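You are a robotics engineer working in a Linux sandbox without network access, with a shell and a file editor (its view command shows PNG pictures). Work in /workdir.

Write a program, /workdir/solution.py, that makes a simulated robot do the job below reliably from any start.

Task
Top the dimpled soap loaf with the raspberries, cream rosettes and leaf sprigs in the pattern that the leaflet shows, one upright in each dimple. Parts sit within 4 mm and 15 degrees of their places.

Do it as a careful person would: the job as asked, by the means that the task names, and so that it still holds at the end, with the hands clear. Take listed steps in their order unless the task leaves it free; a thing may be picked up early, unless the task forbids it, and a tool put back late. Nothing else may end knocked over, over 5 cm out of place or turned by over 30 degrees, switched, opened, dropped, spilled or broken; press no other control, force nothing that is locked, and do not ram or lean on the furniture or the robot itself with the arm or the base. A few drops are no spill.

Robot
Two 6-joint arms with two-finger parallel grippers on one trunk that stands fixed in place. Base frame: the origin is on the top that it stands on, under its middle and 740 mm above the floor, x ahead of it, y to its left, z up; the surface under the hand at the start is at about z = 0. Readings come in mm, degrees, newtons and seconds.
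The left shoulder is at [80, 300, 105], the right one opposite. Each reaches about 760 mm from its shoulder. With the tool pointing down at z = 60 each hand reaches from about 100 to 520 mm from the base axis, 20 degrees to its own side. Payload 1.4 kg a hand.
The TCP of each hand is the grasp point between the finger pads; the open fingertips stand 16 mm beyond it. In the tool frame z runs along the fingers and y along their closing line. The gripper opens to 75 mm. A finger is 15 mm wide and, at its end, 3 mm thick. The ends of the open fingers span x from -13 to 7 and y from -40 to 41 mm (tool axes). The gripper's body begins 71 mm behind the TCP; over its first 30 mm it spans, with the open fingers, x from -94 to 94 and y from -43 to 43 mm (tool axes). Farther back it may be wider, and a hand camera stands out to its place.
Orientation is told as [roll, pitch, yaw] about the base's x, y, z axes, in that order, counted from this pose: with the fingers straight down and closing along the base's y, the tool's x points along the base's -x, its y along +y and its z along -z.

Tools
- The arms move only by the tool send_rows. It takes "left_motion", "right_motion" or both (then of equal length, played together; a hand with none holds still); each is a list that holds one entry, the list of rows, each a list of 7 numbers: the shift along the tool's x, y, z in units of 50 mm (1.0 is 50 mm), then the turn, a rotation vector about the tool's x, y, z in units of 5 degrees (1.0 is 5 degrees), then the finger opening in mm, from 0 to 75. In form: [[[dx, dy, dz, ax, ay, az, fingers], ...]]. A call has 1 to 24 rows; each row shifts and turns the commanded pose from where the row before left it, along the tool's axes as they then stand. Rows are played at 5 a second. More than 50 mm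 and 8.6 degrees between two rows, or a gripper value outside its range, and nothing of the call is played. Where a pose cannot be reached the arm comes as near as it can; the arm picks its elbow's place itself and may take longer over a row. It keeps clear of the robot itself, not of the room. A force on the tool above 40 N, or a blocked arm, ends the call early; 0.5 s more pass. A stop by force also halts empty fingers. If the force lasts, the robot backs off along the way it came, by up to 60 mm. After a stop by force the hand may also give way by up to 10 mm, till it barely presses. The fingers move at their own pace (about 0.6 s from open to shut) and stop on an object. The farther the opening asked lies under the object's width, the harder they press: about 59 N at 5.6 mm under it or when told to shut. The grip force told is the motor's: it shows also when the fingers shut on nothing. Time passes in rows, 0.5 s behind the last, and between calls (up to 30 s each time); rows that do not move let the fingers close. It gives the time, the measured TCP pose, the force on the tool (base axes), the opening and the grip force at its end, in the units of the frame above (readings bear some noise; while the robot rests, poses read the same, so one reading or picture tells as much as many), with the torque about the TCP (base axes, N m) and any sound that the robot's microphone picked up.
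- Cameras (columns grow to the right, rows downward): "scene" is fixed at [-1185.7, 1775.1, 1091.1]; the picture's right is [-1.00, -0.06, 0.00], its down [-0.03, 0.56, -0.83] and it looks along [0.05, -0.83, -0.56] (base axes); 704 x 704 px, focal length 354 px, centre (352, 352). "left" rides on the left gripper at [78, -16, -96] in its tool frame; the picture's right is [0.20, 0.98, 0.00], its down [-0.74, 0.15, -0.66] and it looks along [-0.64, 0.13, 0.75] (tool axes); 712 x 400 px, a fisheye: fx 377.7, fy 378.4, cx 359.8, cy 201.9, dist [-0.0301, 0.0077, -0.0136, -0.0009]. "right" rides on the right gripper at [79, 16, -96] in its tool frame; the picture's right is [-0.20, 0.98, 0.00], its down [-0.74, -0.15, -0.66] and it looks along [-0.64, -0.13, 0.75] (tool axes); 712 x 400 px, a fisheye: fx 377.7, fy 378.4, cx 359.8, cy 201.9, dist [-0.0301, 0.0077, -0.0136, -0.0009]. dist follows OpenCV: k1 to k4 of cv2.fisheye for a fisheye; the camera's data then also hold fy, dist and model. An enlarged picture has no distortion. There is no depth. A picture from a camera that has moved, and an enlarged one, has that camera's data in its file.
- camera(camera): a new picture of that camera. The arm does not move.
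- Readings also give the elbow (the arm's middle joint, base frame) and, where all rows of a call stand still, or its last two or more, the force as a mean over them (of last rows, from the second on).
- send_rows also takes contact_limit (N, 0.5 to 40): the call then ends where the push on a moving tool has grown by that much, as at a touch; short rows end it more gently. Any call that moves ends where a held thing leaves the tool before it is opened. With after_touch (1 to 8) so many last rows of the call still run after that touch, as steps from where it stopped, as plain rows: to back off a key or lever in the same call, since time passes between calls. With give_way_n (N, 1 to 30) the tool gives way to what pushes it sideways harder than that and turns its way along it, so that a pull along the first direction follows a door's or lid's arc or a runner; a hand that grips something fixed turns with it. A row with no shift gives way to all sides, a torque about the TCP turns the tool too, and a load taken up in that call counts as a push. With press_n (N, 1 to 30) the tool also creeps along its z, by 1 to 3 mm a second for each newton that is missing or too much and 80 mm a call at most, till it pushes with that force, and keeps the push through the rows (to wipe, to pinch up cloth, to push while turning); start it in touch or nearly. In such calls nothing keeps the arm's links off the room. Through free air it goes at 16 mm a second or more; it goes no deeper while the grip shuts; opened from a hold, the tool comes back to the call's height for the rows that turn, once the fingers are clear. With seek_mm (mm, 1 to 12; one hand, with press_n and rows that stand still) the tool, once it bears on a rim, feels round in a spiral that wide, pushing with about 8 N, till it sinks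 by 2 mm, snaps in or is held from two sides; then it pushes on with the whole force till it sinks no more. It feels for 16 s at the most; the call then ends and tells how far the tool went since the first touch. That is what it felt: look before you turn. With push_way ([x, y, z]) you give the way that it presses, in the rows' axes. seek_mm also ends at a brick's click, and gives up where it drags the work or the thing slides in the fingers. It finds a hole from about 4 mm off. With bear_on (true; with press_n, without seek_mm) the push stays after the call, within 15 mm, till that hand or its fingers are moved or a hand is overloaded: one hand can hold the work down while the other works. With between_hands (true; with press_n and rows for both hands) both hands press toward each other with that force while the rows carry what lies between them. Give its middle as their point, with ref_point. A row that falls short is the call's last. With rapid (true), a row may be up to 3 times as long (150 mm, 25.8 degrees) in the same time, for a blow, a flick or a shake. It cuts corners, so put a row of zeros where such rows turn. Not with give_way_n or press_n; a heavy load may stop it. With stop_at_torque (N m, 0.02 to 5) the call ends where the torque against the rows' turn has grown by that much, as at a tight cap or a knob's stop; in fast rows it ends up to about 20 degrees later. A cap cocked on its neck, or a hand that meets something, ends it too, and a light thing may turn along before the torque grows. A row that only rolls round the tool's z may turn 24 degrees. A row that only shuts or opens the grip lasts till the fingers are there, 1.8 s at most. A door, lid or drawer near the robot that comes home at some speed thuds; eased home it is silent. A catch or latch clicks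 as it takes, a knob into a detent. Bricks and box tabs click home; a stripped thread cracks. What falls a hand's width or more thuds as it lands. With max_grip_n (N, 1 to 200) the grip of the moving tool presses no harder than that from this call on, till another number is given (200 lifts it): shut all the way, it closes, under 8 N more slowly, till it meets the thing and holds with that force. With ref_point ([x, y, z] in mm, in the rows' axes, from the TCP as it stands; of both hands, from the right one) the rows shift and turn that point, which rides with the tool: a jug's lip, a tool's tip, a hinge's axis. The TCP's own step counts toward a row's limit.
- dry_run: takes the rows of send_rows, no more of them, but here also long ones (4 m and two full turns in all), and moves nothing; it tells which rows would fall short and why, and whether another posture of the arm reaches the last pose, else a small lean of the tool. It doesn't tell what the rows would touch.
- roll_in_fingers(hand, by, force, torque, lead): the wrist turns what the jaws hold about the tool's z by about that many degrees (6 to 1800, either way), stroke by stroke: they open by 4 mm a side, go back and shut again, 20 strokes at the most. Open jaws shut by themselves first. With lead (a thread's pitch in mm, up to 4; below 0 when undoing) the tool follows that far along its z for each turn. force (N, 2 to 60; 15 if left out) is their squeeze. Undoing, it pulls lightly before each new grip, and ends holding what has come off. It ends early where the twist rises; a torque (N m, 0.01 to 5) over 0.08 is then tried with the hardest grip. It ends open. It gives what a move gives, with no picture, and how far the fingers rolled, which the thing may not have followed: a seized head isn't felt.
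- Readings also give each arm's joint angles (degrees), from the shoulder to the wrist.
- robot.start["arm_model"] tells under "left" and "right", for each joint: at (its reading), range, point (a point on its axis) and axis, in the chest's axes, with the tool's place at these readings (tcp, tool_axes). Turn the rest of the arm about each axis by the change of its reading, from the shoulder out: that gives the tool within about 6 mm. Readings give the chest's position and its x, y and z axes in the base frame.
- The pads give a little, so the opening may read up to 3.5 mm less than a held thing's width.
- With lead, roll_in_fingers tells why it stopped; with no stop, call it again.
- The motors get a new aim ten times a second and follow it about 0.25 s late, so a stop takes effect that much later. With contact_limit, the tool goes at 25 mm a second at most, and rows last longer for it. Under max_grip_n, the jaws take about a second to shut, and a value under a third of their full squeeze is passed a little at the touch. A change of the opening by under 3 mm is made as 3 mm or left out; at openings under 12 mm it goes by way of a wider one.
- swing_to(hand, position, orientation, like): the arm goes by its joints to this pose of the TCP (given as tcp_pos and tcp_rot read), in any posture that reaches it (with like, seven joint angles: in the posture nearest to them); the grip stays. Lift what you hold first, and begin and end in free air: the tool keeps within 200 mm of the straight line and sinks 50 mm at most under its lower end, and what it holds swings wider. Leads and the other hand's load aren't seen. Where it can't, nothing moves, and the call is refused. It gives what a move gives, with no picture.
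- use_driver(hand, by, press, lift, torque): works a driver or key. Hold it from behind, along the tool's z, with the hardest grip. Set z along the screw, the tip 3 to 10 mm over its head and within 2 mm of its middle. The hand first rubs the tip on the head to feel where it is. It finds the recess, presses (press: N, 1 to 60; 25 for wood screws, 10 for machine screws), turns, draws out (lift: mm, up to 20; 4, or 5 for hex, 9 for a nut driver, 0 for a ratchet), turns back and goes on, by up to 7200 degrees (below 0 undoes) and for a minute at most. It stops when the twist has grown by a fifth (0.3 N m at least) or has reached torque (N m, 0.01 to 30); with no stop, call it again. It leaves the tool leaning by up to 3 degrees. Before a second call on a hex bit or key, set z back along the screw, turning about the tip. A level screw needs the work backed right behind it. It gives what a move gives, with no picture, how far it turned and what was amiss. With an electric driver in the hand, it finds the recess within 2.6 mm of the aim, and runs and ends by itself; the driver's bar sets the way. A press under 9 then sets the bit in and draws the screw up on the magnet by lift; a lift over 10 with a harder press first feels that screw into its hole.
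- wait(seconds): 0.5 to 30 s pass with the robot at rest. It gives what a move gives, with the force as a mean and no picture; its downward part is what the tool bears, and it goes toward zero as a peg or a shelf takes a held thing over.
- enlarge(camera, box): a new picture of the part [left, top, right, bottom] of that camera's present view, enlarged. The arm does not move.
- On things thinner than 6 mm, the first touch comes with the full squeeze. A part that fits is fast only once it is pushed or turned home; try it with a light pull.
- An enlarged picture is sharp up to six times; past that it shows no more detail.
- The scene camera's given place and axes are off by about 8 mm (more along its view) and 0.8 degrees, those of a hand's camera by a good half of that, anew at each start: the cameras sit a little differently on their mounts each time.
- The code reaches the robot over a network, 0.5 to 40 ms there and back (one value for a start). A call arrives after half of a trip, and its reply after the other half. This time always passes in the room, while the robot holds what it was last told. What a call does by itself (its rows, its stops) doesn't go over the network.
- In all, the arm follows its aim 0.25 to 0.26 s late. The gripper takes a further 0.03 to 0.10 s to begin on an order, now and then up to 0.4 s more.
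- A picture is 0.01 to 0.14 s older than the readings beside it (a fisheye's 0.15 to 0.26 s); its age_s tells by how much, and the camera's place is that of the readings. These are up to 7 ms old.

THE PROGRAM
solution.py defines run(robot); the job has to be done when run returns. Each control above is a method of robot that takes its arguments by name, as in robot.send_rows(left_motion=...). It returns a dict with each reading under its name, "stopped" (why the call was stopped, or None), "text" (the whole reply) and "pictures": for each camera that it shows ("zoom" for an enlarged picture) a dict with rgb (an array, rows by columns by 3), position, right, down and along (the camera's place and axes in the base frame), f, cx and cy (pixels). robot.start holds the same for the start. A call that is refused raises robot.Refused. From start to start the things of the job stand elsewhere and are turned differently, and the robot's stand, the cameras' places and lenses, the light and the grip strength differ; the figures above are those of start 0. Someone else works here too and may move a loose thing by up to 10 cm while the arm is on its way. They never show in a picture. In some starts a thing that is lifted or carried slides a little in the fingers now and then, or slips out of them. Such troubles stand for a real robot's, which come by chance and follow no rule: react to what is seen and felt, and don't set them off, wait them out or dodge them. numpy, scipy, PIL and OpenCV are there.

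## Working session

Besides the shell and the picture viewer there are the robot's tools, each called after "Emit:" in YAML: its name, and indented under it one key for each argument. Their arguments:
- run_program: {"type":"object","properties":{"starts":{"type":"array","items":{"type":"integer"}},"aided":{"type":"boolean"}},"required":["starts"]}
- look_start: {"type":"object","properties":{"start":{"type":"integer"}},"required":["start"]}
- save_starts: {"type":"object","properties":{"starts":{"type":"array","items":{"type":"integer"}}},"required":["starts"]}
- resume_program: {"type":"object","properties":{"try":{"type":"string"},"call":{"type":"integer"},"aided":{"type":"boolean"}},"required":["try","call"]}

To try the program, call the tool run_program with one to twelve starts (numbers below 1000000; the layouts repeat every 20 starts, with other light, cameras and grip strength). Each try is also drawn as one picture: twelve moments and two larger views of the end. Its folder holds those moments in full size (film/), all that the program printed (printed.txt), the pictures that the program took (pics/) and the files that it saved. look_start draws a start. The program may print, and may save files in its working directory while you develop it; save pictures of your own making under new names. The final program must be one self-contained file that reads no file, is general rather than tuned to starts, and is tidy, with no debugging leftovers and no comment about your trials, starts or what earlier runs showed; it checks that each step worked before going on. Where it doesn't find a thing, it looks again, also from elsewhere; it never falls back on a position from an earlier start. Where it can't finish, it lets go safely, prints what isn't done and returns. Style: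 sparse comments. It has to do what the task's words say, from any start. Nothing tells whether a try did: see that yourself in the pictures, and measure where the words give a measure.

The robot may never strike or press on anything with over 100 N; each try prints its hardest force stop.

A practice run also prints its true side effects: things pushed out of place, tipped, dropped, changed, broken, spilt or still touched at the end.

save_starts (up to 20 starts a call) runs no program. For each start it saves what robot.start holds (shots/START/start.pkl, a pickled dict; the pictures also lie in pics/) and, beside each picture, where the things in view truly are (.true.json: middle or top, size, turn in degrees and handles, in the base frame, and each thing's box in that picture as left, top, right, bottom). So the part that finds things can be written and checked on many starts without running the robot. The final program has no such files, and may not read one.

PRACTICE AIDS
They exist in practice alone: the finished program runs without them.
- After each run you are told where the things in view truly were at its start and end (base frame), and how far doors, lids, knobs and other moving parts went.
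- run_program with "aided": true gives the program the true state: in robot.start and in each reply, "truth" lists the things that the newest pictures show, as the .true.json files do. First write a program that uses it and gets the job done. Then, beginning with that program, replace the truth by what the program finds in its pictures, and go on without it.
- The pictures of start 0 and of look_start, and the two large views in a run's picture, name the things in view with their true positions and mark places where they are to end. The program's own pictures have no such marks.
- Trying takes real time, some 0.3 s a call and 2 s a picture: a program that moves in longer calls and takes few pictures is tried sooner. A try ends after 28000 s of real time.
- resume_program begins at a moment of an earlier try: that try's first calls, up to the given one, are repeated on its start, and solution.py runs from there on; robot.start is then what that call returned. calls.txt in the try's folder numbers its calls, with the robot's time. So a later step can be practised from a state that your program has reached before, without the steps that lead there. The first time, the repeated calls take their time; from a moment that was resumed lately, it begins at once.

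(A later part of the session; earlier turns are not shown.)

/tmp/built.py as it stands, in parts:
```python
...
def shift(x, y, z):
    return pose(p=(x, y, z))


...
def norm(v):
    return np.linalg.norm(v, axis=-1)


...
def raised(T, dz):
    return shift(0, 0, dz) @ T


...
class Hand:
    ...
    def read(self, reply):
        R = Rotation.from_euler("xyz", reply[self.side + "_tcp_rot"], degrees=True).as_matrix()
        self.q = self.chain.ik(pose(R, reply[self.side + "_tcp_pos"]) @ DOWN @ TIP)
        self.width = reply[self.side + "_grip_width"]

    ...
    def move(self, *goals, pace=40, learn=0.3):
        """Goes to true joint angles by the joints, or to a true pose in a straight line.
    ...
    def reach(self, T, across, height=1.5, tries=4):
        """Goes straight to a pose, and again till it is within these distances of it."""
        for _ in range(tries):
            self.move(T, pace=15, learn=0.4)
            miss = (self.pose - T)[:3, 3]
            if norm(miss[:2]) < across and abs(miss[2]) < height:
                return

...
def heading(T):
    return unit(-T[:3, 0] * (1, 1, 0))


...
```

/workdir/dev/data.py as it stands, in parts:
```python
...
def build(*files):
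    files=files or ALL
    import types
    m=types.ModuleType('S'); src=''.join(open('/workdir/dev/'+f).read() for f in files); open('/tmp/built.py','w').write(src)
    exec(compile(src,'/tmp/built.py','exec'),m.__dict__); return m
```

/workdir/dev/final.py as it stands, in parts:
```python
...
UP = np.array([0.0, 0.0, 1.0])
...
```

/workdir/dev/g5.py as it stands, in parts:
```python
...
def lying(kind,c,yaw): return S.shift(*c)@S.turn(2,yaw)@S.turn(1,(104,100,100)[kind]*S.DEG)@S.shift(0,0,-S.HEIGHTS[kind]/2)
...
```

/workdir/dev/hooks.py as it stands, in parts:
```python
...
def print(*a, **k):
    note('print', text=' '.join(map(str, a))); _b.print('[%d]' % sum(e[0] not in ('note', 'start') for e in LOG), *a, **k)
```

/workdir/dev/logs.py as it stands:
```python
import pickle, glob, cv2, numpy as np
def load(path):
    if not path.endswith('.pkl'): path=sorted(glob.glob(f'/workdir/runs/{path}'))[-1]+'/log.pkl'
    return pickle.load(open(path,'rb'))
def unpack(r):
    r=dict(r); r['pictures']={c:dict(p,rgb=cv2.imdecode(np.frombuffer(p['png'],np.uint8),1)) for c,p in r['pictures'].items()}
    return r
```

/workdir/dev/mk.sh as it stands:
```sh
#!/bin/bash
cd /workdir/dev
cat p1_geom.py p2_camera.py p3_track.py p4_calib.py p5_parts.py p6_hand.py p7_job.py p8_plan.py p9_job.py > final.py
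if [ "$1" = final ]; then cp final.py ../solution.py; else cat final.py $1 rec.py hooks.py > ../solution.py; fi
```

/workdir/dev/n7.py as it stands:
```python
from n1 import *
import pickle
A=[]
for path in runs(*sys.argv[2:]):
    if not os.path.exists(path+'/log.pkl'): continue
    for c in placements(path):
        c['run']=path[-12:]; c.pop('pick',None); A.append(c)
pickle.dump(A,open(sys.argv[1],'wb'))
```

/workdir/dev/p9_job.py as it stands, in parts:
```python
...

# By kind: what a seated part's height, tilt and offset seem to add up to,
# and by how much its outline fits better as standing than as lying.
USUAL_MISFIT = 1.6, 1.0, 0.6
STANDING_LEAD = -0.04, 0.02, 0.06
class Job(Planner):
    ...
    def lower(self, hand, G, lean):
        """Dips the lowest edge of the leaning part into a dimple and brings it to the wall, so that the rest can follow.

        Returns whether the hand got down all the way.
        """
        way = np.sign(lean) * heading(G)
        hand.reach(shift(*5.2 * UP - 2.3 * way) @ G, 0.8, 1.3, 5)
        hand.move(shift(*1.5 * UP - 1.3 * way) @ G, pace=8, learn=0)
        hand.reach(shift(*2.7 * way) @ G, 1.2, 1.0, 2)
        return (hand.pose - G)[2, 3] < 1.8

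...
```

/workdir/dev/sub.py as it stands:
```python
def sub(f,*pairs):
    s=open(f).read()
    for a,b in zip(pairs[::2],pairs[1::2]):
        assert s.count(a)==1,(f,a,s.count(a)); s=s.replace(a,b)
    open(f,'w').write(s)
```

```bash
cd /workdir/dev; cp p9_job.py old/p9_job_before_sink.py; python - <<'E'
from sub import sub
sub('p9_job.py', '''        way = np.sign(lean) * heading(G)
        hand.reach(shift(*5.2 * UP - 2.3 * way) @ G, 0.8, 1.3, 5)
        hand.move(shift(*1.5 * UP - 1.3 * way) @ G, pace=8, learn=0)
        hand.reach(shift(*2.7 * way) @ G, 1.2, 1.0, 2)
''', '''        way, low = np.sign(lean) * heading(G), raised(G, -SINK[hand.held.kind])
        hand.reach(shift(*5.2 * UP - 2.3 * way) @ G, 0.8, 1.3, 5)
        hand.move(shift(*1.5 * UP - 1.3 * way) @ low, pace=8, learn=0)
        hand.reach(shift(*2.7 * way) @ low, 1.2, 1.0, 2)
''')
sub('p9_job.py', '''# By kind: what a seated part's height, tilt and offset seem to add up to,
# and by how much its outline fits better as standing than as lying.
USUAL_MISFIT''', '''# By kind: how far below its seat a part is aimed, what its height, tilt and offset seem to add up to
# once it is seated, and by how much its outline then fits better as standing than as lying.
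SINK = 0, 0, 1.5
USUAL_MISFIT''')
E
grep -n "def raised" -A4 p*.py; grep -n "DIMPLE_DEPTH" p*.py | head -3; ./mk.sh; python -c "import ast;ast.parse(open('../solution.py').read())"; cat rec.py hooks.py | head -120
```

```text
p1_geom.py:83:def raised(T, dz):
p1_geom.py-84-    return shift(0, 0, dz) @ T
p1_geom.py-85-
p1_geom.py-86-
p1_geom.py-87-def circle(n):
p3_track.py:151:SOAP_Z, RIM_Z, DIMPLE_DEPTH = 77.0, 81.7, 4.0
p6_hand.py:179:        return self.loaf.T @ shift(*DIMPLES[dimple] - DIMPLE_DEPTH * UP)
p6_hand.py:191:            return np.interp(off, (2, 7), (SOAP_Z - DIMPLE_DEPTH, SOAP_Z))


# ---- development only: records every call
import pickle as _pk, time as _time, traceback as _tb
LOG = []
def note(tag, **kw): LOG.append(('note', tag, kw))
class Recorder:
    def __init__(s, robot):
        s._r = robot; s.start = robot.start; s.Refused = robot.Refused; s.n = 0; s.truth = robot.start.get('truth')
        LOG.append(('start', {}, s._pack(robot.start)))
    def _pack(s, r):
        d = {k: v for k, v in r.items() if k != 'pictures'}; d['pictures'] = {}
        for c, p in r.get('pictures', {}).items():
            p = dict(p); p['png'] = cv2.imencode('.png', p.pop('rgb'), [cv2.IMWRITE_PNG_COMPRESSION, 1])[1].tobytes(); d['pictures'][c] = p
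        return d
    def __getattr__(s, name):
        def call(**kw):
            r = getattr(s._r, name)(**kw); s.n += 1
            if r.get('truth'): s.truth = r['truth']
            LOG.append((name, kw, s._pack(r)))
            return r
        return call
_run = run
def run(robot):
    t0 = _time.time()
    try: _run(Recorder(robot))
    except Exception: _tb.print_exc(file=__import__('sys').stdout)
    finally:
        _pk.dump(LOG, open('log.pkl', 'wb')); print('real %.0f s, cpu %.0f s, %d entries' % (_time.time() - t0, _time.process_time(), len(LOG)))


# ---- development only: what the job saw and did
import builtins as _b
REC = [None]
def _wrap(owner, name, after):
    old = owner[name] if isinstance(owner, dict) else getattr(owner, name)
    def new(*a, **k):
        r = old(*a, **k); after(r, *a, **k); return r
    if isinstance(owner, dict): owner[name] = new
    else: setattr(owner, name, new)
def _enter(owner, name, before):
    old = getattr(owner, name)
    def new(*a, **k):
        before(*a, **k); return old(*a, **k)
    setattr(owner, name, new)
def _stack():
    import sys; f = sys._getframe(); out = []
    while f:
        n = f.f_code.co_name
        if n not in ('new', '_stack', '<lambda>', 'run', 'work', '<module>') and n[0] != '_' and f.f_globals is globals(): out.append(n)
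        f = f.f_back
    return '<'.join(out)
JOB = [None]
def _scene():
    s = JOB[0].scene
    return dict(loaf=s.loaf.T, card=s.card.T, trays=[t.T for t in s.trays], topped={i: s.pattern[i] for i in s.topped}, pattern=s.pattern, loose=[(p.kind, p.T) for p in s.loose], stands=len(JOB[0].calibration.stands))
def _looked(p, hand):
    p.index = len(LOG) - 1
    note('look', side=hand.side, pose=p.hand, q=hand.q, play=hand.play, w=hand.width, mount=hand.camera.mount, cast=hand.camera.cast.copy(), errors=hand.errors,
         held=None if hand.held is None else (hand.held.kind, hand.held.T), scene=_scene(), where=_stack(), others=[(h.side, h.angles) for h in JOB[0].hands])
def _name(m):
    s = JOB[0].scene
    return 'loaf' if m is s.loaf else 'card' if m is s.card else 'tray%d' % s.trays.index(m)
def _added(ok, c, h, p, m, T, info, new=False):
    note('add', ok=ok, name=_name(m), new=new, misfit=c.misfit, T=m.T, fit=T, info=info, hand=p.hand, model=h.chain.fk(h.angles) @ twist(h.errors[3]), sighting=c.sightings[-1][1:] if ok else None)
    if new and ok and len(c.stands) > len(c.landmarks): print('new stand', _name(m), stand_of(m.T).round(1))
_enter(Job, 'work', lambda j: JOB.__setitem__(0, j))
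_wrap(Hand, 'look', _looked)
_wrap(Calibration, 'add', _added)
_wrap(Watcher, 'look', lambda p, j, h, *a, **k: note('looked', hand=p.hand, shows=[_name(m) for m in p.shows], scene=_scene()))
_wrap(Hand, 'move', lambda r, h, *g, **k: note('move', side=h.side, goal=g[-1], pose=h.pose, q=h.q, cmd=h.command, bias=h.bias.copy(), where=_stack()))
_wrap(Hand, 'grip', lambda r, h, w: note('grip', side=h.side, to=w, w=h.width, pose=h.pose, where=_stack()))
_wrap(globals(), 'fit_part', lambda r, v, kind, guess, *a, **k: not v or 'note_parts' in _stack() or 'examine' in _stack() or note('part', pic=v[0][0].index, kind=kind, guess=guess, eye=v[0][0].eye, T=r and r.T, share=r and r.share(), n=r and len(r.found), where=_stack()))
_enter(Job, 'pick', lambda j, h, part, g, grip: note('pick', side=h.side, kind=part.kind, T=part.T.copy(), grasp=g, grip=grip))
_enter(Watcher, 'examine', lambda j, part: note('examine', kind=part.kind, T=part.T.copy()))
_wrap(Watcher, 'examine', lambda r, j, part: note('examined', kind=part.kind, T=part.T.copy(), kept=part in j.scene.loose))
_wrap(Watcher, 'forget', lambda r, j, part: note('forgot', kind=part.kind, T=part.T.copy(), where=_stack()))
_wrap(Job, 'misfit', lambda r, j, P, part: note('misfit', dimple=part.dimple, value=r, loaf=j.scene.loaf.T, kind=part.kind, pics=[(p.index, p.hand) for p in P]))
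_enter(Job, 'inspect', lambda j, d: note('inspect', dimples=list(d)))
_enter(Job, 'unseat', lambda j, part: print('unseat', part.dimple, 'RWL'[part.kind], 'suspect' * part.suspect))
_enter(Job, 'place', lambda j, h, d, *a: note('place', side=h.side, kind=h.held.kind, dimple=d, grip=h.held.T))
_wrap(Job, 'carry', lambda r, j, h, g: note('carried', goal=r[0], site=j.site(r[0])))
_wrap(Job, 'lower', lambda r, j, h, G, *a: note('lowered', ok=r, G=G, lean=a[0], pose=h.pose, held=h.held.T))
def print(*a, **k):
    note('print', text=' '.join(map(str, a))); _b.print('[%d]' % sum(e[0] not in ('note', 'start') for e in LOG), *a, **k)
```

Emit:
run_program:
  starts: [120,121,122,123,124,126,127,128,129,130,131,153]
  aided: true

```text
start 120: the program ran to its end; ended at 942 s after 553 calls; force stops 0; side effects: none; picture: runs/032_start120/film.png
truly, at the start (base frame, mm): dimpled soap loaf middle [247.0, -66.0, 44.0], turned 110.0 degrees; raspberry embed middle [322.0, 190.0, 14.0], turned -65.0 degrees; raspberry embed middle [272.0, 281.0, 14.0], turned 51.0 degrees; raspberry embed middle [272.0, 235.0, 14.0], turned 98.0 degrees; raspberry embed middle [272.0, 189.0, 14.0], turned 145.0 degrees; raspberry embed middle [318.0, 281.0, 14.0], turned -168.0 degrees; raspberry embed middle [318.0, 235.0, 14.0], turned -121.0 degrees; cream rosette middle [223.0, -299.0, 15.0], turned -90.0 degrees; cream rosette middle [223.0, -345.0, 15.0], turned -43.0 degrees; cream rosette middle [223.0, -391.0, 15.0], turned 4.0 degrees; cream rosette middle [269.0, -299.0, 15.0], turned 51.0 degrees; cream rosette middle [269.0, -345.0, 15.0], turned 98.0 degrees; cream rosette middle [269.0, -391.0, 15.0], turned 145.0 degrees; leaf sprig middle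 [317.0, -336.0, 17.0], turned -143.0 degrees; leaf sprig middle [351.0, -400.0, 17.0], turned 8.0 degrees; leaf sprig middle [315.0, -391.0, 17.0], turned 4.0 degrees
truly, at the end (base frame, mm): dimpled soap loaf middle [247.0, -66.0, 44.0], turned 110.0 degrees; raspberry embed middle [204.0, 54.0, 83.0], turned -100.0 degrees; raspberry embed middle [294.0, -116.0, 83.0], turned -65.0 degrees; raspberry embed middle [292.0, -184.0, 83.0], turned -15.0 degrees; raspberry embed middle [245.0, -134.0, 83.0], turned -59.0 degrees; raspberry embed middle [261.0, -104.0, 83.0], turned 50.0 degrees; raspberry embed middle [201.0, -15.0, 83.0], turned 46.0 degrees; raspberry embed middle [233.0, -26.0, 83.0], turned 159.0 degrees; raspberry embed middle [250.0, 4.0, 83.0], turned -144.0 degrees; cream rosette middle [236.0, 42.0, 85.0], turned -10.0 degrees; cream rosette middle [218.0, 12.0, 84.0], turned 22.0 degrees; cream rosette middle [279.0, -76.0, 84.0], turned 92.0 degrees; cream rosette middle [277.0, -144.0, 84.0], turned 155.0 degrees; cream rosette middle [259.0, -174.0, 84.0], turned -155.0 degrees; leaf sprig middle [187.0, 24.0, 86.0], turned -90.0 degrees; leaf sprig middle [309.0, -155.0, 86.0], turned 52.0 degrees
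[553] real 1893 s, cpu 103 s, 2586 entries

start 121: the program ran to its end; ended at 940 s after 566 calls; force stops 0; side effects: none; picture: runs/032_start121/film.png
truly, at the start (base frame, mm): dimpled soap loaf middle [226.0, -19.0, 44.0], turned -139.0 degrees; raspberry embed middle [226.0, 331.0, 14.0], turned -90.0 degrees; raspberry embed middle [226.0, 285.0, 14.0], turned -43.0 degrees; raspberry embed middle [226.0, 239.0, 14.0], turned 4.0 degrees; raspberry embed middle [272.0, 331.0, 14.0], turned 51.0 degrees; raspberry embed middle [272.0, 285.0, 14.0], turned 98.0 degrees; raspberry embed middle [272.0, 239.0, 14.0], turned 145.0 degrees; raspberry embed middle [318.0, 331.0, 14.0], turned -168.0 degrees; raspberry embed middle [318.0, 285.0, 14.0], turned -121.0 degrees; cream rosette middle [223.0, -249.0, 15.0], turned -90.0 degrees; cream rosette middle [223.0, -295.0, 15.0], turned -43.0 degrees; cream rosette middle [223.0, -341.0, 15.0], turned 4.0 degrees; cream rosette middle [269.0, -249.0, 15.0], turned 51.0 degrees; cream rosette middle [269.0, -295.0, 15.0], turned 98.0 degrees; cream rosette middle [363.0, -356.0, 15.0], turned -58.0 degrees; leaf sprig middle [315.0, -249.0, 17.0], turned -90.0 degrees
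truly, at the end (base frame, mm): dimpled soap loaf middle [226.0, -19.0, 44.0], turned -139.0 degrees; raspberry embed middle [196.0, -80.0, 83.0], turned 178.0 degrees; raspberry embed middle [290.0, 2.0, 83.0], turned -10.0 degrees; raspberry embed middle [257.0, 10.0, 83.0], turned 110.0 degrees; raspberry embed middle [320.0, 63.0, 83.0], turned 144.0 degrees; raspberry embed middle [255.0, 44.0, 83.0], turned -164.0 degrees; cream rosette middle [324.0, 29.0, 84.0], turned -166.0 degrees; cream rosette middle [289.0, 35.0, 84.0], turned 34.0 degrees; cream rosette middle [223.0, 14.0, 84.0], turned 124.0 degrees; cream rosette middle [227.0, -54.0, 84.0], turned 100.0 degrees; leaf sprig middle [226.0, -19.0, 86.0], turned -38.0 degrees; leaf sprig middle [192.0, -12.0, 86.0], turned 40.0 degrees; leaf sprig middle [288.0, 70.0, 86.0], turned 15.0 degrees; leaf sprig middle [164.0, -109.0, 86.0], turned 152.0 degrees; leaf sprig middle [259.0, -27.0, 86.0], turned 56.0 degrees; raspberry tray middle [272.0, 285.0, 6.0], turned -90.0 degrees
[204] the left hand was stopped: stopped in row 6 (left hand): the held thing left the tool; the commanded pose is now the measured one
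[566] real 1835 s, cpu 85 s, 1991 entries

start 122: the program ran to its end; ended at 986 s after 574 calls; force stops 0; side effects: none; picture: runs/032_start122/film.png
truly, at the start (base frame, mm): dimpled soap loaf middle [199.0, 92.0, 44.0], turned 84.0 degrees; raspberry embed middle [176.0, 431.0, 14.0], turned -90.0 degrees; raspberry embed middle [176.0, 385.0, 14.0], turned -43.0 degrees; raspberry embed middle [176.0, 339.0, 14.0], turned 4.0 degrees; raspberry embed middle [222.0, 431.0, 14.0], turned 51.0 degrees; raspberry embed middle [222.0, 385.0, 14.0], turned 98.0 degrees; raspberry embed middle [222.0, 339.0, 14.0], turned 145.0 degrees; raspberry embed middle [268.0, 431.0, 14.0], turned -168.0 degrees; raspberry embed middle [276.0, 333.0, 14.0], turned -150.0 degrees; cream rosette middle [302.0, -254.0, 15.0], turned -165.0 degrees; cream rosette middle [219.0, -241.0, 15.0], turned 145.0 degrees; leaf sprig middle [265.0, -149.0, 17.0], turned -90.0 degrees; leaf sprig middle [265.0, -241.0, 17.0], turned 4.0 degrees; leaf sprig middle [311.0, -149.0, 17.0], turned 51.0 degrees; leaf sprig middle [313.0, -214.0, 17.0], turned -116.0 degrees; raspberry tray middle [222.0, 385.0, 6.0], turned -90.0 degrees
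truly, at the end (base frame, mm): dimpled soap loaf middle [199.0, 92.0, 44.0], turned 84.0 degrees; raspberry embed middle [218.0, 27.0, 83.0], turned 164.0 degrees; raspberry embed middle [187.0, -33.0, 83.0], turned 175.0 degrees; raspberry embed middle [211.0, 218.0, 83.0], turned -77.0 degrees; raspberry embed middle [203.0, 135.0, 83.0], turned -30.0 degrees; raspberry embed middle [193.0, 51.0, 83.0], turned 15.0 degrees; raspberry embed middle [167.0, 32.0, 83.0], turned 124.0 degrees; raspberry embed middle [234.0, 151.0, 83.0], turned 137.0 degrees; raspberry embed middle [180.0, 156.0, 83.0], turned 164.0 degrees; cream rosette middle [237.0, 193.0, 84.0], turned -58.0 degrees; cream rosette middle [162.0, -10.0, 84.0], turned 176.0 degrees; cream rosette middle [190.0, 8.0, 84.0], turned 71.0 degrees; cream rosette middle [209.0, 174.0, 84.0], turned 34.0 degrees; cream rosette middle [224.0, 67.0, 84.0], turned 81.0 degrees; cream rosette middle [174.0, 114.0, 84.0], turned 158.0 degrees; leaf sprig middle [200.0, 91.0, 86.0], turned -75.0 degrees
[195] a raspberry doesn't look as expected
[574] real 1891 s, cpu 95 s, 2012 entries

start 123: the program ran to its end; ended at 897 s after 553 calls; force stops 0; side effects: none; picture: runs/032_start123/film.png
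truly, at the start (base frame, mm): dimpled soap loaf middle [312.0, 91.0, 44.0], turned -79.0 degrees; raspberry embed middle [271.0, 428.0, 14.0], turned -90.0 degrees; raspberry embed middle [271.0, 382.0, 14.0], turned -43.0 degrees; raspberry embed middle [272.0, 336.0, 14.0], turned 4.0 degrees; raspberry embed middle [317.0, 428.0, 14.0], turned 51.0 degrees; raspberry embed middle [360.0, 372.0, 14.0], turned -37.0 degrees; raspberry embed middle [318.0, 336.0, 14.0], turned 145.0 degrees; raspberry embed middle [363.0, 428.0, 14.0], turned -168.0 degrees; raspberry embed middle [357.0, 330.0, 14.0], turned 5.0 degrees; cream rosette middle [273.0, -149.0, 15.0], turned -90.0 degrees; cream rosette middle [273.0, -195.0, 15.0], turned -43.0 degrees; cream rosette middle [273.0, -241.0, 15.0], turned 4.0 degrees; cream rosette middle [319.0, -149.0, 15.0], turned 51.0 degrees; cream rosette middle [319.0, -195.0, 15.0], turned 98.0 degrees; cream rosette middle [319.0, -241.0, 15.0], turned 145.0 degrees; leaf sprig middle [365.0, -149.0, 17.0], turned -90.0 degrees
truly, at the end (base frame, mm): dimpled soap loaf middle [312.0, 91.0, 44.0], turned -79.0 degrees; raspberry embed middle [349.0, 34.0, 83.0], turned -143.0 degrees; raspberry embed middle [297.0, 24.0, 83.0], turned -69.0 degrees; raspberry embed middle [335.0, -31.0, 83.0], turned -56.0 degrees; raspberry embed middle [304.0, 134.0, 83.0], turned -12.0 degrees; raspberry embed middle [319.0, 51.0, 83.0], turned 83.0 degrees; raspberry embed middle [275.0, 147.0, 83.0], turned -21.0 degrees; cream rosette middle [282.0, 105.0, 84.0], turned 28.0 degrees; cream rosette middle [305.0, -17.0, 84.0], turned 56.0 degrees; cream rosette middle [329.0, 8.0, 84.0], turned 127.0 degrees; cream rosette middle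 [343.0, 75.0, 84.0], turned 156.0 degrees; leaf sprig middle [314.0, 90.0, 86.0], turned -58.0 degrees; leaf sprig middle [335.0, 117.0, 86.0], turned -74.0 degrees; leaf sprig middle [359.0, -8.0, 86.0], turned 41.0 degrees; leaf sprig middle [289.0, 65.0, 86.0], turned 109.0 degrees; raspberry tray middle [317.0, 382.0, 6.0], turned -90.0 degrees
[553] real 1769 s, cpu 82 s, 1944 entries

start 124: the program ran to its end; ended at 917 s after 549 calls; force stops 0; side effects: none; picture: runs/032_start124/film.png
truly, at the start (base frame, mm): dimpled soap loaf middle [269.0, 40.0, 44.0], turned -110.0 degrees; raspberry embed middle [222.0, 379.0, 14.0], turned -88.0 degrees; raspberry embed middle [320.0, 285.0, 14.0], turned -170.0 degrees; raspberry embed middle [268.0, 380.0, 14.0], turned 53.0 degrees; raspberry embed middle [269.0, 334.0, 14.0], turned 100.0 degrees; raspberry embed middle [271.0, 288.0, 14.0], turned 147.0 degrees; raspberry embed middle [314.0, 382.0, 14.0], turned -166.0 degrees; raspberry embed middle [315.0, 336.0, 14.0], turned -119.0 degrees; cream rosette middle [223.0, -199.0, 15.0], turned -90.0 degrees; cream rosette middle [223.0, -245.0, 15.0], turned -43.0 degrees; cream rosette middle [223.0, -291.0, 15.0], turned 4.0 degrees; cream rosette middle [269.0, -199.0, 15.0], turned 51.0 degrees; cream rosette middle [269.0, -245.0, 15.0], turned 98.0 degrees; cream rosette middle [269.0, -291.0, 15.0], turned 145.0 degrees; leaf sprig middle [355.0, -283.0, 17.0], turned 10.0 degrees; leaf sprig middle [315.0, -245.0, 17.0], turned -43.0 degrees
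truly, at the end (base frame, mm): dimpled soap loaf middle [269.0, 40.0, 44.0], turned -110.0 degrees; raspberry embed middle [272.0, -28.0, 83.0], turned -161.0 degrees; raspberry embed middle [265.0, 109.0, 83.0], turned 170.0 degrees; raspberry embed middle [226.0, -77.0, 83.0], turned -68.0 degrees; raspberry embed middle [284.0, 80.0, 83.0], turned -8.0 degrees; raspberry embed middle [255.0, 2.0, 83.0], turned 28.0 degrees; raspberry embed middle [222.0, -9.0, 83.0], turned 128.0 degrees; raspberry embed middle [313.0, 158.0, 83.0], turned 149.0 degrees; raspberry embed middle [316.0, 91.0, 83.0], turned -147.0 degrees; cream rosette middle [251.0, 69.0, 84.0], turned 65.0 degrees; cream rosette middle [298.0, 119.0, 84.0], turned -63.0 degrees; cream rosette middle [332.0, 129.0, 84.0], turned -86.0 degrees; cream rosette middle [207.0, -50.0, 84.0], turned 180.0 degrees; cream rosette middle [240.0, -39.0, 84.0], turned 137.0 degrees; leaf sprig middle [271.0, 39.0, 86.0], turned 46.0 degrees; leaf sprig middle [302.0, 49.0, 86.0], turned -31.0 degrees
[295] a cream rosette doesn't look as expected
[549] real 1749 s, cpu 84 s, 1955 entries

start 126: the program ran to its end; ended at 922 s after 544 calls; force stops 0; side effects: none; picture: runs/032_start126/film.png
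truly, at the start (base frame, mm): dimpled soap loaf middle [198.0, -15.0, 44.0], turned -103.0 degrees; raspberry embed middle [222.0, 331.0, 14.0], turned 51.0 degrees; raspberry embed middle [279.0, 238.0, 14.0], turned 80.0 degrees; raspberry embed middle [222.0, 239.0, 14.0], turned 145.0 degrees; raspberry embed middle [268.0, 331.0, 14.0], turned -168.0 degrees; raspberry embed middle [268.0, 285.0, 14.0], turned -121.0 degrees; cream rosette middle [173.0, -249.0, 15.0], turned -90.0 degrees; cream rosette middle [173.0, -295.0, 15.0], turned -43.0 degrees; cream rosette middle [304.0, -346.0, 15.0], turned -43.0 degrees; cream rosette middle [219.0, -249.0, 15.0], turned 51.0 degrees; cream rosette middle [219.0, -295.0, 15.0], turned 98.0 degrees; cream rosette middle [219.0, -341.0, 15.0], turned 145.0 degrees; leaf sprig middle [265.0, -249.0, 17.0], turned -90.0 degrees; leaf sprig middle [265.0, -295.0, 17.0], turned -43.0 degrees; leaf sprig middle [174.0, -341.0, 17.0], turned -129.0 degrees; leaf sprig middle [311.0, -249.0, 17.0], turned 51.0 degrees
truly, at the end (base frame, mm): dimpled soap loaf middle [198.0, -15.0, 44.0], turned -103.0 degrees; raspberry embed middle [159.0, -71.0, 83.0], turned -122.0 degrees; raspberry embed middle [171.0, -136.0, 83.0], turned -35.0 degrees; raspberry embed middle [226.0, 109.0, 83.0], turned -46.0 degrees; raspberry embed middle [211.0, -81.0, 83.0], turned -39.0 degrees; raspberry embed middle [240.0, 39.0, 83.0], turned 69.0 degrees; raspberry embed middle [189.0, -55.0, 83.0], turned 75.0 degrees; raspberry embed middle [187.0, 52.0, 83.0], turned 130.0 degrees; raspberry embed middle [208.0, 28.0, 83.0], turned -178.0 degrees; cream rosette middle [148.0, -110.0, 84.0], turned 106.0 degrees; cream rosette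 middle [177.0, 11.0, 84.0], turned -57.0 degrees; leaf sprig middle [169.0, -29.0, 86.0], turned 17.0 degrees; leaf sprig middle [195.0, 94.0, 86.0], turned -42.0 degrees; leaf sprig middle [201.0, -124.0, 86.0], turned -45.0 degrees; leaf sprig middle [198.0, -15.0, 86.0], turned 74.0 degrees; leaf sprig middle [230.0, 0.0, 86.0], turned 129.0 degrees
[544] real 1788 s, cpu 83 s, 1920 entries

start 127: the program ran to its end; ended at 955 s after 563 calls; force stops 0; side effects: none; picture: runs/032_start127/film.png
truly, at the start (base frame, mm): dimpled soap loaf middle [184.0, 39.0, 44.0], turned -71.0 degrees; raspberry embed middle [225.0, 375.0, 14.0], turned 55.0 degrees; raspberry embed middle [228.0, 329.0, 14.0], turned 102.0 degrees; raspberry embed middle [231.0, 284.0, 14.0], turned 149.0 degrees; raspberry embed middle [271.0, 378.0, 14.0], turned -164.0 degrees; raspberry embed middle [279.0, 299.0, 14.0], turned -145.0 degrees; cream rosette middle [173.0, -199.0, 15.0], turned -90.0 degrees; cream rosette middle [173.0, -245.0, 15.0], turned -43.0 degrees; cream rosette middle [173.0, -291.0, 15.0], turned 4.0 degrees; cream rosette middle [219.0, -199.0, 15.0], turned 51.0 degrees; cream rosette middle [219.0, -245.0, 15.0], turned 98.0 degrees; cream rosette middle [219.0, -291.0, 15.0], turned 145.0 degrees; leaf sprig middle [265.0, -199.0, 17.0], turned -90.0 degrees; leaf sprig middle [265.0, -245.0, 17.0], turned -43.0 degrees; leaf sprig middle [265.0, -291.0, 17.0], turned 4.0 degrees; leaf sprig middle [304.0, -192.0, 17.0], turned 3.0 degrees
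truly, at the end (base frame, mm): dimpled soap loaf middle [184.0, 39.0, 44.0], turned -71.0 degrees; raspberry embed middle [141.0, 159.0, 83.0], turned -138.0 degrees; raspberry embed middle [224.0, -79.0, 83.0], turned -154.0 degrees; raspberry embed middle [180.0, -29.0, 83.0], turned 13.0 degrees; raspberry embed middle [139.0, 90.0, 83.0], turned 31.0 degrees; raspberry embed middle [229.0, -11.0, 83.0], turned 59.0 degrees; raspberry embed middle [197.0, 0.0, 83.0], turned 78.0 degrees; raspberry embed middle [190.0, 108.0, 83.0], turned 176.0 degrees; raspberry embed middle [171.0, 77.0, 83.0], turned 151.0 degrees; cream rosette middle [174.0, 147.0, 84.0], turned -29.0 degrees; cream rosette middle [192.0, -70.0, 84.0], turned 1.0 degrees; cream rosette middle [156.0, 118.0, 84.0], turned 114.0 degrees; cream rosette middle [212.0, -41.0, 84.0], turned 86.0 degrees; cream rosette middle [216.0, 27.0, 84.0], turned 156.0 degrees; cream rosette middle [153.0, 49.0, 84.0], turned -44.0 degrees; leaf sprig middle [184.0, 38.0, 86.0], turned -35.0 degrees
[563] real 1918 s, cpu 93 s, 1968 entries

start 128: the program ran to its end; ended at 961 s after 580 calls; force stops 0; side effects: none; picture: runs/032_start128/film.png
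truly, at the start (base frame, mm): dimpled soap loaf middle [225.0, -100.0, 44.0], turned -103.0 degrees; raspberry embed middle [261.0, 230.0, 14.0], turned 54.0 degrees; raspberry embed middle [263.0, 184.0, 14.0], turned 101.0 degrees; raspberry embed middle [266.0, 138.0, 14.0], turned 148.0 degrees; raspberry embed middle [307.0, 233.0, 14.0], turned -165.0 degrees; raspberry embed middle [309.0, 187.0, 14.0], turned -118.0 degrees; cream rosette middle [226.0, -337.0, 15.0], turned -90.0 degrees; cream rosette middle [226.0, -383.0, 15.0], turned -43.0 degrees; cream rosette middle [226.0, -429.0, 15.0], turned 4.0 degrees; cream rosette middle [272.0, -338.0, 15.0], turned 51.0 degrees; cream rosette middle [272.0, -384.0, 15.0], turned 98.0 degrees; cream rosette middle [272.0, -430.0, 15.0], turned 145.0 degrees; leaf sprig middle [318.0, -338.0, 17.0], turned -90.0 degrees; leaf sprig middle [318.0, -384.0, 17.0], turned -43.0 degrees; leaf sprig middle [318.0, -430.0, 17.0], turned 4.0 degrees; leaf sprig middle [361.0, -433.0, 17.0], turned 67.0 degrees
truly, at the end (base frame, mm): dimpled soap loaf middle [225.0, -100.0, 44.0], turned -103.0 degrees; raspberry embed middle [184.0, -155.0, 83.0], turned -113.0 degrees; raspberry embed middle [238.0, -168.0, 83.0], turned -94.0 degrees; raspberry embed middle [198.0, -224.0, 83.0], turned -34.0 degrees; raspberry embed middle [215.0, -141.0, 83.0], turned -2.0 degrees; raspberry embed middle [234.0, -58.0, 83.0], turned 49.0 degrees; raspberry embed middle [267.0, -46.0, 83.0], turned 147.0 degrees; raspberry embed middle [213.0, -32.0, 83.0], turned 171.0 degrees; raspberry embed middle [254.0, 23.0, 83.0], turned -149.0 degrees; cream rosette middle [276.0, -6.0, 84.0], turned -42.0 degrees; cream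 rosette middle [245.0, -19.0, 84.0], turned 35.0 degrees; cream rosette middle [248.0, -128.0, 84.0], turned 42.0 degrees; cream rosette middle [204.0, -74.0, 84.0], turned 91.0 degrees; cream rosette middle [207.0, -182.0, 84.0], turned 159.0 degrees; cream rosette middle [174.0, -196.0, 84.0], turned -175.0 degrees; leaf sprig middle [223.0, 7.0, 86.0], turned -54.0 degrees
[187] a raspberry doesn't look as expected
[580] real 1897 s, cpu 79 s, 2015 entries

start 129: the program ran to its end; ended at 865 s after 541 calls; force stops 0; side effects: none; picture: runs/032_start129/film.png
truly, at the start (base frame, mm): dimpled soap loaf middle [331.0, 53.0, 44.0], turned -88.0 degrees; raspberry embed middle [270.0, 352.0, 14.0], turned 139.0 degrees; raspberry embed middle [371.0, 286.0, 14.0], turned 70.0 degrees; raspberry embed middle [271.0, 290.0, 14.0], turned 5.0 degrees; raspberry embed middle [315.0, 383.0, 14.0], turned 52.0 degrees; raspberry embed middle [316.0, 337.0, 14.0], turned 99.0 degrees; raspberry embed middle [317.0, 291.0, 14.0], turned 146.0 degrees; raspberry embed middle [361.0, 384.0, 14.0], turned -167.0 degrees; raspberry embed middle [362.0, 338.0, 14.0], turned -120.0 degrees; cream rosette middle [273.0, -199.0, 15.0], turned -90.0 degrees; cream rosette middle [273.0, -245.0, 15.0], turned -43.0 degrees; cream rosette middle [273.0, -291.0, 15.0], turned 4.0 degrees; cream rosette middle [319.0, -199.0, 15.0], turned 51.0 degrees; cream rosette middle [319.0, -245.0, 15.0], turned 98.0 degrees; cream rosette middle [319.0, -291.0, 15.0], turned 145.0 degrees; leaf sprig middle [365.0, -199.0, 17.0], turned -90.0 degrees
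truly, at the end (base frame, mm): dimpled soap loaf middle [331.0, 53.0, 44.0], turned -88.0 degrees; raspberry embed middle [305.0, -12.0, 83.0], turned 115.0 degrees; raspberry embed middle [355.0, 119.0, 83.0], turned 28.0 degrees; raspberry embed middle [335.0, -72.0, 83.0], turned -45.0 degrees; raspberry embed middle [330.0, 96.0, 83.0], turned -2.0 degrees; raspberry embed middle [332.0, 13.0, 83.0], turned 25.0 degrees; raspberry embed middle [361.0, -8.0, 83.0], turned 116.0 degrees; raspberry embed middle [325.0, 180.0, 83.0], turned 155.0 degrees; raspberry embed middle [300.0, 116.0, 83.0], turned -137.0 degrees; cream rosette middle [354.0, 159.0, 84.0], turned -38.0 degrees; cream rosette middle [303.0, 72.0, 84.0], turned -42.0 degrees; cream rosette middle [328.0, 138.0, 84.0], turned 19.0 degrees; cream rosette middle [307.0, -53.0, 84.0], turned 51.0 degrees; cream rosette middle [333.0, -32.0, 84.0], turned 135.0 degrees; cream rosette middle [358.0, 33.0, 84.0], turned 157.0 degrees; leaf sprig middle [330.0, 52.0, 86.0], turned -63.0 degrees
[541] real 1727 s, cpu 80 s, 1922 entries

start 130: the program ran to its end; ended at 896 s after 542 calls; force stops 0; side effects: none; picture: runs/032_start130/film.png
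truly, at the start (base frame, mm): dimpled soap loaf middle [237.0, -13.0, 44.0], turned -101.0 degrees; raspberry embed middle [236.0, 329.0, 14.0], turned -94.0 degrees; raspberry embed middle [233.0, 283.0, 14.0], turned -47.0 degrees; raspberry embed middle [230.0, 237.0, 14.0], turned 0.0 degrees; raspberry embed middle [282.0, 326.0, 14.0], turned 47.0 degrees; raspberry embed middle [279.0, 280.0, 14.0], turned 94.0 degrees; raspberry embed middle [276.0, 234.0, 14.0], turned 141.0 degrees; raspberry embed middle [328.0, 322.0, 14.0], turned -172.0 degrees; raspberry embed middle [332.0, 256.0, 14.0], turned 172.0 degrees; cream rosette middle [223.0, -249.0, 15.0], turned -90.0 degrees; cream rosette middle [223.0, -295.0, 15.0], turned -43.0 degrees; cream rosette middle [223.0, -341.0, 15.0], turned 4.0 degrees; cream rosette middle [269.0, -249.0, 15.0], turned 51.0 degrees; cream rosette middle [269.0, -295.0, 15.0], turned 98.0 degrees; cream rosette middle [269.0, -341.0, 15.0], turned 145.0 degrees; leaf sprig middle [315.0, -249.0, 17.0], turned -90.0 degrees
truly, at the end (base frame, mm): dimpled soap loaf middle [237.0, -13.0, 44.0], turned -101.0 degrees; raspberry embed middle [198.0, -69.0, 83.0], turned -134.0 degrees; raspberry embed middle [214.0, -135.0, 83.0], turned -136.0 degrees; raspberry embed middle [252.0, -78.0, 83.0], turned -52.0 degrees; raspberry embed middle [244.0, 29.0, 83.0], turned -17.0 degrees; raspberry embed middle [228.0, -53.0, 83.0], turned 45.0 degrees; raspberry embed middle [222.0, 54.0, 83.0], turned 115.0 degrees; raspberry embed middle [275.0, 44.0, 83.0], turned 168.0 degrees; raspberry embed middle [261.0, 111.0, 83.0], turned 138.0 degrees; cream rosette middle [214.0, 13.0, 84.0], turned -86.0 degrees; cream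 rosette middle [282.0, 85.0, 84.0], turned 15.0 degrees; cream rosette middle [252.0, 69.0, 84.0], turned 86.0 degrees; cream rosette middle [192.0, -110.0, 85.0], turned 64.0 degrees; cream rosette middle [259.0, -38.0, 84.0], turned 108.0 degrees; cream rosette middle [221.0, -96.0, 84.0], turned -146.0 degrees; leaf sprig middle [267.0, 3.0, 86.0], turned -71.0 degrees
[542] real 1775 s, cpu 93 s, 2107 entries

start 131: the program ran to its end; ended at 961 s after 562 calls; force stops 0; side effects: none; picture: runs/032_start131/film.png
truly, at the start (base frame, mm): dimpled soap loaf middle [230.0, -17.0, 44.0], turned -49.0 degrees; raspberry embed middle [219.0, 323.0, 14.0], turned -89.0 degrees; raspberry embed middle [265.0, 324.0, 14.0], turned 52.0 degrees; raspberry embed middle [323.0, 228.0, 14.0], turned -132.0 degrees; raspberry embed middle [267.0, 232.0, 14.0], turned 146.0 degrees; raspberry embed middle [311.0, 325.0, 14.0], turned -167.0 degrees; raspberry embed middle [312.0, 279.0, 14.0], turned -120.0 degrees; cream rosette middle [223.0, -249.0, 15.0], turned -90.0 degrees; cream rosette middle [223.0, -295.0, 15.0], turned -43.0 degrees; cream rosette middle [223.0, -341.0, 15.0], turned 4.0 degrees; cream rosette middle [269.0, -249.0, 15.0], turned 51.0 degrees; cream rosette middle [311.0, -254.0, 15.0], turned -24.0 degrees; cream rosette middle [269.0, -341.0, 15.0], turned 145.0 degrees; leaf sprig middle [355.0, -355.0, 17.0], turned -119.0 degrees; leaf sprig middle [315.0, -295.0, 17.0], turned -43.0 degrees; leaf sprig middle [315.0, -341.0, 17.0], turned 4.0 degrees
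truly, at the end (base frame, mm): dimpled soap loaf middle [230.0, -17.0, 44.0], turned -49.0 degrees; raspberry embed middle [313.0, -111.0, 83.0], turned -171.0 degrees; raspberry embed middle [252.0, -81.0, 83.0], turned -169.0 degrees; raspberry embed middle [258.0, -48.0, 83.0], turned -38.0 degrees; raspberry embed middle [292.0, -45.0, 83.0], turned -78.0 degrees; raspberry embed middle [210.0, 49.0, 83.0], turned -77.0 degrees; raspberry embed middle [169.0, 13.0, 83.0], turned 54.0 degrees; raspberry embed middle [203.0, 16.0, 83.0], turned 111.0 degrees; cream rosette middle [196.0, -20.0, 84.0], turned -35.0 degrees; cream rosette middle [174.0, 45.0, 84.0], turned 91.0 degrees; cream rosette middle [285.0, -80.0, 84.0], turned 80.0 degrees; cream rosette middle [279.0, -115.0, 84.0], turned 3.0 degrees; cream rosette middle [263.0, -15.0, 84.0], turned -151.0 degrees; leaf sprig middle [229.0, -18.0, 86.0], turned -18.0 degrees; leaf sprig middle [236.0, 16.0, 86.0], turned 67.0 degrees; leaf sprig middle [320.0, -79.0, 86.0], turned 82.0 degrees
[562] real 1923 s, cpu 98 s, 2225 entries

start 153: the program ran to its end; ended at 935 s after 562 calls; force stops 0; side effects: none; picture: runs/032_start153/film.png
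truly, at the start (base frame, mm): dimpled soap loaf middle [227.0, 2.0, 44.0], turned 146.0 degrees; raspberry embed middle [226.0, 331.0, 14.0], turned -90.0 degrees; raspberry embed middle [226.0, 285.0, 14.0], turned -43.0 degrees; raspberry embed middle [272.0, 331.0, 14.0], turned 51.0 degrees; raspberry embed middle [272.0, 285.0, 14.0], turned 98.0 degrees; raspberry embed middle [272.0, 239.0, 14.0], turned 145.0 degrees; raspberry embed middle [318.0, 331.0, 14.0], turned -168.0 degrees; raspberry embed middle [318.0, 268.0, 14.0], turned -62.0 degrees; cream rosette middle [223.0, -295.0, 15.0], turned -43.0 degrees; cream rosette middle [223.0, -341.0, 15.0], turned 4.0 degrees; cream rosette middle [269.0, -249.0, 15.0], turned 51.0 degrees; cream rosette middle [269.0, -295.0, 15.0], turned 98.0 degrees; cream rosette middle [269.0, -341.0, 15.0], turned 145.0 degrees; leaf sprig middle [315.0, -249.0, 17.0], turned -90.0 degrees; leaf sprig middle [315.0, -295.0, 17.0], turned -43.0 degrees; leaf sprig middle [315.0, -341.0, 17.0], turned 4.0 degrees
truly, at the end (base frame, mm): dimpled soap loaf middle [227.0, 2.0, 44.0], turned 146.0 degrees; raspberry embed middle [264.0, -54.0, 83.0], turned 169.0 degrees; raspberry embed middle [331.0, -66.0, 83.0], turned -106.0 degrees; raspberry embed middle [160.0, 15.0, 83.0], turned -61.0 degrees; raspberry embed middle [295.0, -9.0, 83.0], turned -69.0 degrees; raspberry embed middle [261.0, -20.0, 83.0], turned 55.0 degrees; raspberry embed middle [191.0, 26.0, 83.0], turned 96.0 degrees; raspberry embed middle [190.0, 60.0, 83.0], turned 75.0 degrees; raspberry embed middle [121.0, 72.0, 83.0], turned -129.0 degrees; cream rosette middle [296.0, -45.0, 84.0], turned 91.0 degrees; leaf sprig middle [227.0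, 1.0, 86.0], turned -40.0 degrees; leaf sprig middle [124.0, 38.0, 86.0], turned 31.0 degrees; leaf sprig middle [224.0, 35.0, 86.0], turned 80.0 degrees; leaf sprig middle [229.0, -33.0, 86.0], turned 170.0 degrees; rosette tray middle [292.0, -295.0, 6.0], turned -90.0 degrees; raspberry tray middle [272.0, 285.0, 6.0], turned -90.0 degrees
[562] real 1816 s, cpu 94 s, 2215 entries
```

```bash
cd /workdir/dev; python z1.py '032*'; cat > n9.py <<'E'
from lib import *
import pickle,sys
S=build()
for f in sys.argv[1:]:
    A=pickle.load(open(f,'rb'))
    A=[c for c in A if 'tilt' in c and not c.get('forced')]
    for k in range(3):
        B=[c for c in A if c['kind']==k]
        dz=np.array([(c['pose']-c['G'])[2,3] for c in B])
        print(f,'RWL'[k],len(B),'tilted',[(c['run'],c['n'],c['tilt']) for c in B if c['tilt']>3],'dz %.2f +- %.2f'%(dz.mean(),dz.std()),'off max %.1f'%max(np.linalg.norm(np.array(c['off'])[:2]) for c in B))
E
python n7.py /tmp/pc.pkl '032*' >/dev/null; python n9.py /tmp/pc.pkl /tmp/pb.pkl; du -sh ../runs; df -h /workdir | tail -1
```

```text
32_start120 unseen [2] odd ['W18 t11 off0.5 z85 @552'] max off 1.9
32_start121 unseen [2, 5, 13, 16] odd [] max off 1.9
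32_start122 unseen [2, 13, 16] odd [] max off 2.0
32_start123 unseen [2, 13] odd [] max off 2.2
32_start124 unseen [13] odd [] max off 2.2
32_start126 unseen [13] odd [] max off 2.2
32_start127 unseen [2, 13] odd [] max off 2.2
32_start128 unseen [13] odd [] max off 2.5
32_start129 unseen [2, 13] odd [] max off 2.2
32_start130 unseen [13] odd ['W0 t11 off1.8 z85 @541'] max off 2.1
32_start131 unseen [13, 16] odd [] max off 1.9
32_start153 unseen [13] odd [] max off 2.5
/tmp/pc.pkl R 99 tilted [] dz 0.41 +- 0.55 off max 2.5
/tmp/pc.pkl W 72 tilted [('032_start120', 278, 11), ('032_start130', 388, 12)] dz 0.26 +- 0.53 off max 2.5
/tmp/pc.pkl L 39 tilted [] dz -0.70 +- 0.74 off max 2.2
/tmp/pb.pkl R 200 tilted [('/021_start86', 308, 18), ('023_start118', 264, 12), ('023_start145', 132, 11)] dz 0.42 +- 0.65 off max 2.9
/tmp/pb.pkl W 146 tilted [('/021_start91', 661, 14), ('/021_start91', 661, 14)] dz 0.33 +- 0.63 off max 2.4
/tmp/pb.pkl L 79 tilted [('023_start133', 531, 59)] dz -0.02 +- 0.55 off max 8.8
23G	../runs
/dev/vda        252G   31G   52G  38% /
```

```bash
cd /workdir/dev; cat n1.py; cat > n10.py <<'E'
from lib import *
import pickle,sys
S=build()
A=sum((pickle.load(open(f,'rb')) for f in sys.argv[1:]),[])
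A=[c for c in A if 'tilt' in c and not c.get('forced')]
for c in A:
    c['h']=S.inv(c['held'])[2,3]; c['h0']=S.inv(c['grip'])[2,3]; c['x']=S.inv(c['held'])[0,3]
    c['gt']=np.degrees(np.arccos(-c['held'][2,2])); c['ht']=np.degrees(np.arccos(-c['pose'][2,2]))
    c['dz']=(c['pose']-c['G'])[2,3]; c['d']=(c['pose']-c['G'])[:3,3]@S.heading(c['G'])*np.sign(c['lean']); c['y']=(c['pose']-c['G'])[:3,3]@c['G'][:3,1]
print(A[0].keys())
for k in range(3):
    B=[c for c in A if c['kind']==k]; print('RWL'[k],len(B),*['%s %.1f+-%.1f'%(n,np.mean([c[n] for c in B]),np.std([c[n] for c in B])) for n in('h','x','gt','ht','dz','d','y')])
    for c in B:
        if c['tilt']>3: print('   ',c['run'],c['n'],c.get('goal'),'tilt',c['tilt'],'h %.1f (%.1f) x %.1f griptilt %.0f handtilt %.0f lean %.0f dz %.1f along %.1f side %.1f'%(c['h'],c['h0'],c['x'],c['gt'],c['ht'],c['lean']/S.DEG,c['dz'],c['d'],c['y']),c['off'])
E
python n10.py /tmp/pa.pkl /tmp/pb.pkl /tmp/pc.pkl
```

```text
"""each placement against the truth afterwards"""
from lib import *
import sys
S=build(); KIND={'rasp':0,'crea':1,'leaf':2}
def placements(path):
    L=load(path+'/log.pkl'); n=0; out=[]; cur=None; loaf=None
    for t,kw,r in L:
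        if t not in('note','start'): n+=1
        if t in('camera','start'):
            for y in r.get('truth') or []:
                if y['name'].startswith('dimpled'): loaf=y
            for c in out:
                if c.get('released') and 'tilt' not in c and not c.get('gone') and loaf:
                    ty=loaf['yaw']*S.DEG; ty+=np.pi*np.round((S.stand_of(sc['loaf'])[2]-ty)/np.pi); W=S.flat((*loaf['centre'][:2],ty))
                    for y in r.get('truth') or []:
                        o=S.apply(S.inv(W),y['centre'])-S.DIMPLES[c['goal']]
                        if y['size'][0]<40 and KIND.get(y['name'][:4])==c['kind'] and S.norm(o[:2])<14 and y['centre'][2]<95: c['tilt']=y['tilt']; c['off']=S.apply(S.turn(2,S.stand_of(sc['loaf'])[2]),o); c['z']=y['centre'][2]
        if t!='note': continue
        if kw=='looked': sc=r['scene']
        if kw=='pick':
            for c in out:
                if c.get('released') and S.norm(S.apply(sc['loaf'],S.DIMPLES[c['goal']])-r['T'][:3,3])<14: c['gone']=True
            pick=r
        if kw=='place': cur=dict(n=n,side=r['side'],kind=r['kind'],grip=r['grip'],pick=pick,run=path[-7:])
        if kw=='carried': cur['goal']=r['goal']; cur['site']=r['site']
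        if kw=='perched': cur['forced']=True
        if kw=='lowered': cur.update(G=r['G'],lean=r['lean'],pose=r['pose'],held=r['held'],n=n); out.append(cur)
        if kw=='grip' and 'place' in r['where'].split('<')[:2] and out and out[-1] is cur: cur['released']=True
    return out
if __name__=='__main__':
  for path in runs(*sys.argv[1:]):
    print(path[-7:],' '.join('%s%s%d%s%s'%(c['side'][0],'RWL'[c['kind']],c['goal'],'f' if c.get('forced') else '','?' if 'tilt' not in c else '' if c['tilt']<3 else '[%d@%d]'%(c['tilt'],c['n'])) for c in placements(path)))
dict_keys(['n', 'side', 'kind', 'grip', 'run', 'goal', 'site', 'G', 'lean', 'pose', 'held', 'released', 'tilt', 'off', 'z', 'h', 'h0', 'x', 'gt', 'ht', 'dz', 'd', 'y'])
R 499 h 3.6+-1.0 x 0.6+-1.1 gt 5.6+-6.6 ht 11.1+-6.7 dz 0.4+-0.7 d 1.5+-0.7 y -0.0+-0.4
    /018_start24 741 10 tilt 12 h 4.4 (4.4) x -0.6 griptilt 28 handtilt 18 lean 10 dz -0.0 along 3.1 side -0.2 [ 1.6 -0.5  8.0]
    /018_start24 850 10 tilt 12 h 3.4 (3.4) x 0.7 griptilt 20 handtilt 10 lean 10 dz 3.8 along 2.9 side 0.0 [ 0.7  0.5  8.0]
    /019_start65 170 4 tilt 18 h 5.0 (5.0) x -0.8 griptilt 1 handtilt 12 lean -10 dz 3.5 along -1.3 side 0.0 [ 2.5  1.6  8.0]
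    /019_start65 170 4 tilt 18 h 5.0 (5.0) x -0.8 griptilt 1 handtilt 12 lean -10 dz 3.5 along -1.3 side 0.0 [ 2.5  1.6  8.0]
    /021_start86 308 12 tilt 18 h 4.6 (4.6) x 0.5 griptilt 20 handtilt 10 lean -10 dz 0.4 along 3.3 side 0.1 [-0.4  2.2  8.0]
    023_start118 264 12 tilt 12 h 6.3 (3.5) x 0.7 griptilt 0 handtilt 10 lean -10 dz 0.5 along 1.5 side -0.1 [-1.8  0.1  8.0]
    023_start145 132 1 tilt 11 h 5.3 (5.3) x -0.4 griptilt 20 handtilt 10 lean 10 dz 0.1 along 2.2 side 0.7 [-0.8  0.9  8.0]
W 368 h 4.7+-1.1 x 0.3+-1.1 gt 5.8+-7.8 ht 10.8+-6.4 dz 0.3+-0.6 d 1.3+-0.8 y 0.1+-0.4
    /018_start48 560 0 tilt 18 h 6.1 (5.5) x 3.4 griptilt 20 handtilt 30 lean -10 dz 1.9 along 2.3 side -0.8 [ 1.9 -1.8  9.0]
    /019_start71 336 11 tilt 21 h 11.4 (4.4) x 5.1 griptilt 1 handtilt 9 lean -10 dz -0.9 along 3.4 side -0.1 [-1.9 -3.4  9.0]
    /019_start71 336 11 tilt 21 h 11.4 (4.4) x 5.1 griptilt 1 handtilt 9 lean -10 dz -0.9 along 3.4 side -0.1 [-1.9 -3.4  9.0]
    /021_start91 661 0 tilt 14 h 6.3 (6.3) x 0.4 griptilt 20 handtilt 30 lean 10 dz 2.6 along 2.5 side 1.4 [-1.5 -0.0  9.0]
    /021_start91 661 0 tilt 14 h 6.3 (6.3) x 0.4 griptilt 20 handtilt 30 lean 10 dz 2.6 along 2.5 side 1.4 [-1.5 -0.0  9.0]
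    032_start120 278 18 tilt 11 h 5.2 (5.2) x 0.1 griptilt 1 handtilt 10 lean -10 dz 1.3 along 0.1 side -0.2 [-0.5  0.1  8.0]
    032_start130 388 0 tilt 12 h 4.5 (4.5) x -1.9 griptilt 10 handtilt 0 lean 10 dz 1.8 along 1.4 side -0.5 [ 1.5 -0.1  8.0]
L 196 h 5.7+-1.2 x 0.1+-1.2 gt 6.4+-8.7 ht 12.4+-6.6 dz -0.0+-0.8 d 1.8+-0.9 y -0.0+-0.5
    /018_start39 981 9 tilt 17 h 6.9 (6.9) x -1.6 griptilt 10 handtilt 21 lean -10 dz 3.4 along -0.8 side -0.6 [ 1.0 -1.0 11.0]
    /018_start52 515 16 tilt 12 h 4.2 (4.2) x 0.0 griptilt 0 handtilt 11 lean -10 dz 3.0 along -1.1 side -0.2 [  1.0   0.4  10.0]
    /019_start65 574 13 tilt 73 h 9.3 (9.3) x -1.1 griptilt 28 handtilt 19 lean 10 dz 1.4 along 4.3 side -1.1 [-6.2 -3.2  8.0]
    023_start133 531 13 tilt 59 h 11.0 (5.0) x 0.4 griptilt 0 handtilt 10 lean -10 dz -0.5 along 2.7 side 0.3 [  5.0   7.3  10.0]
```

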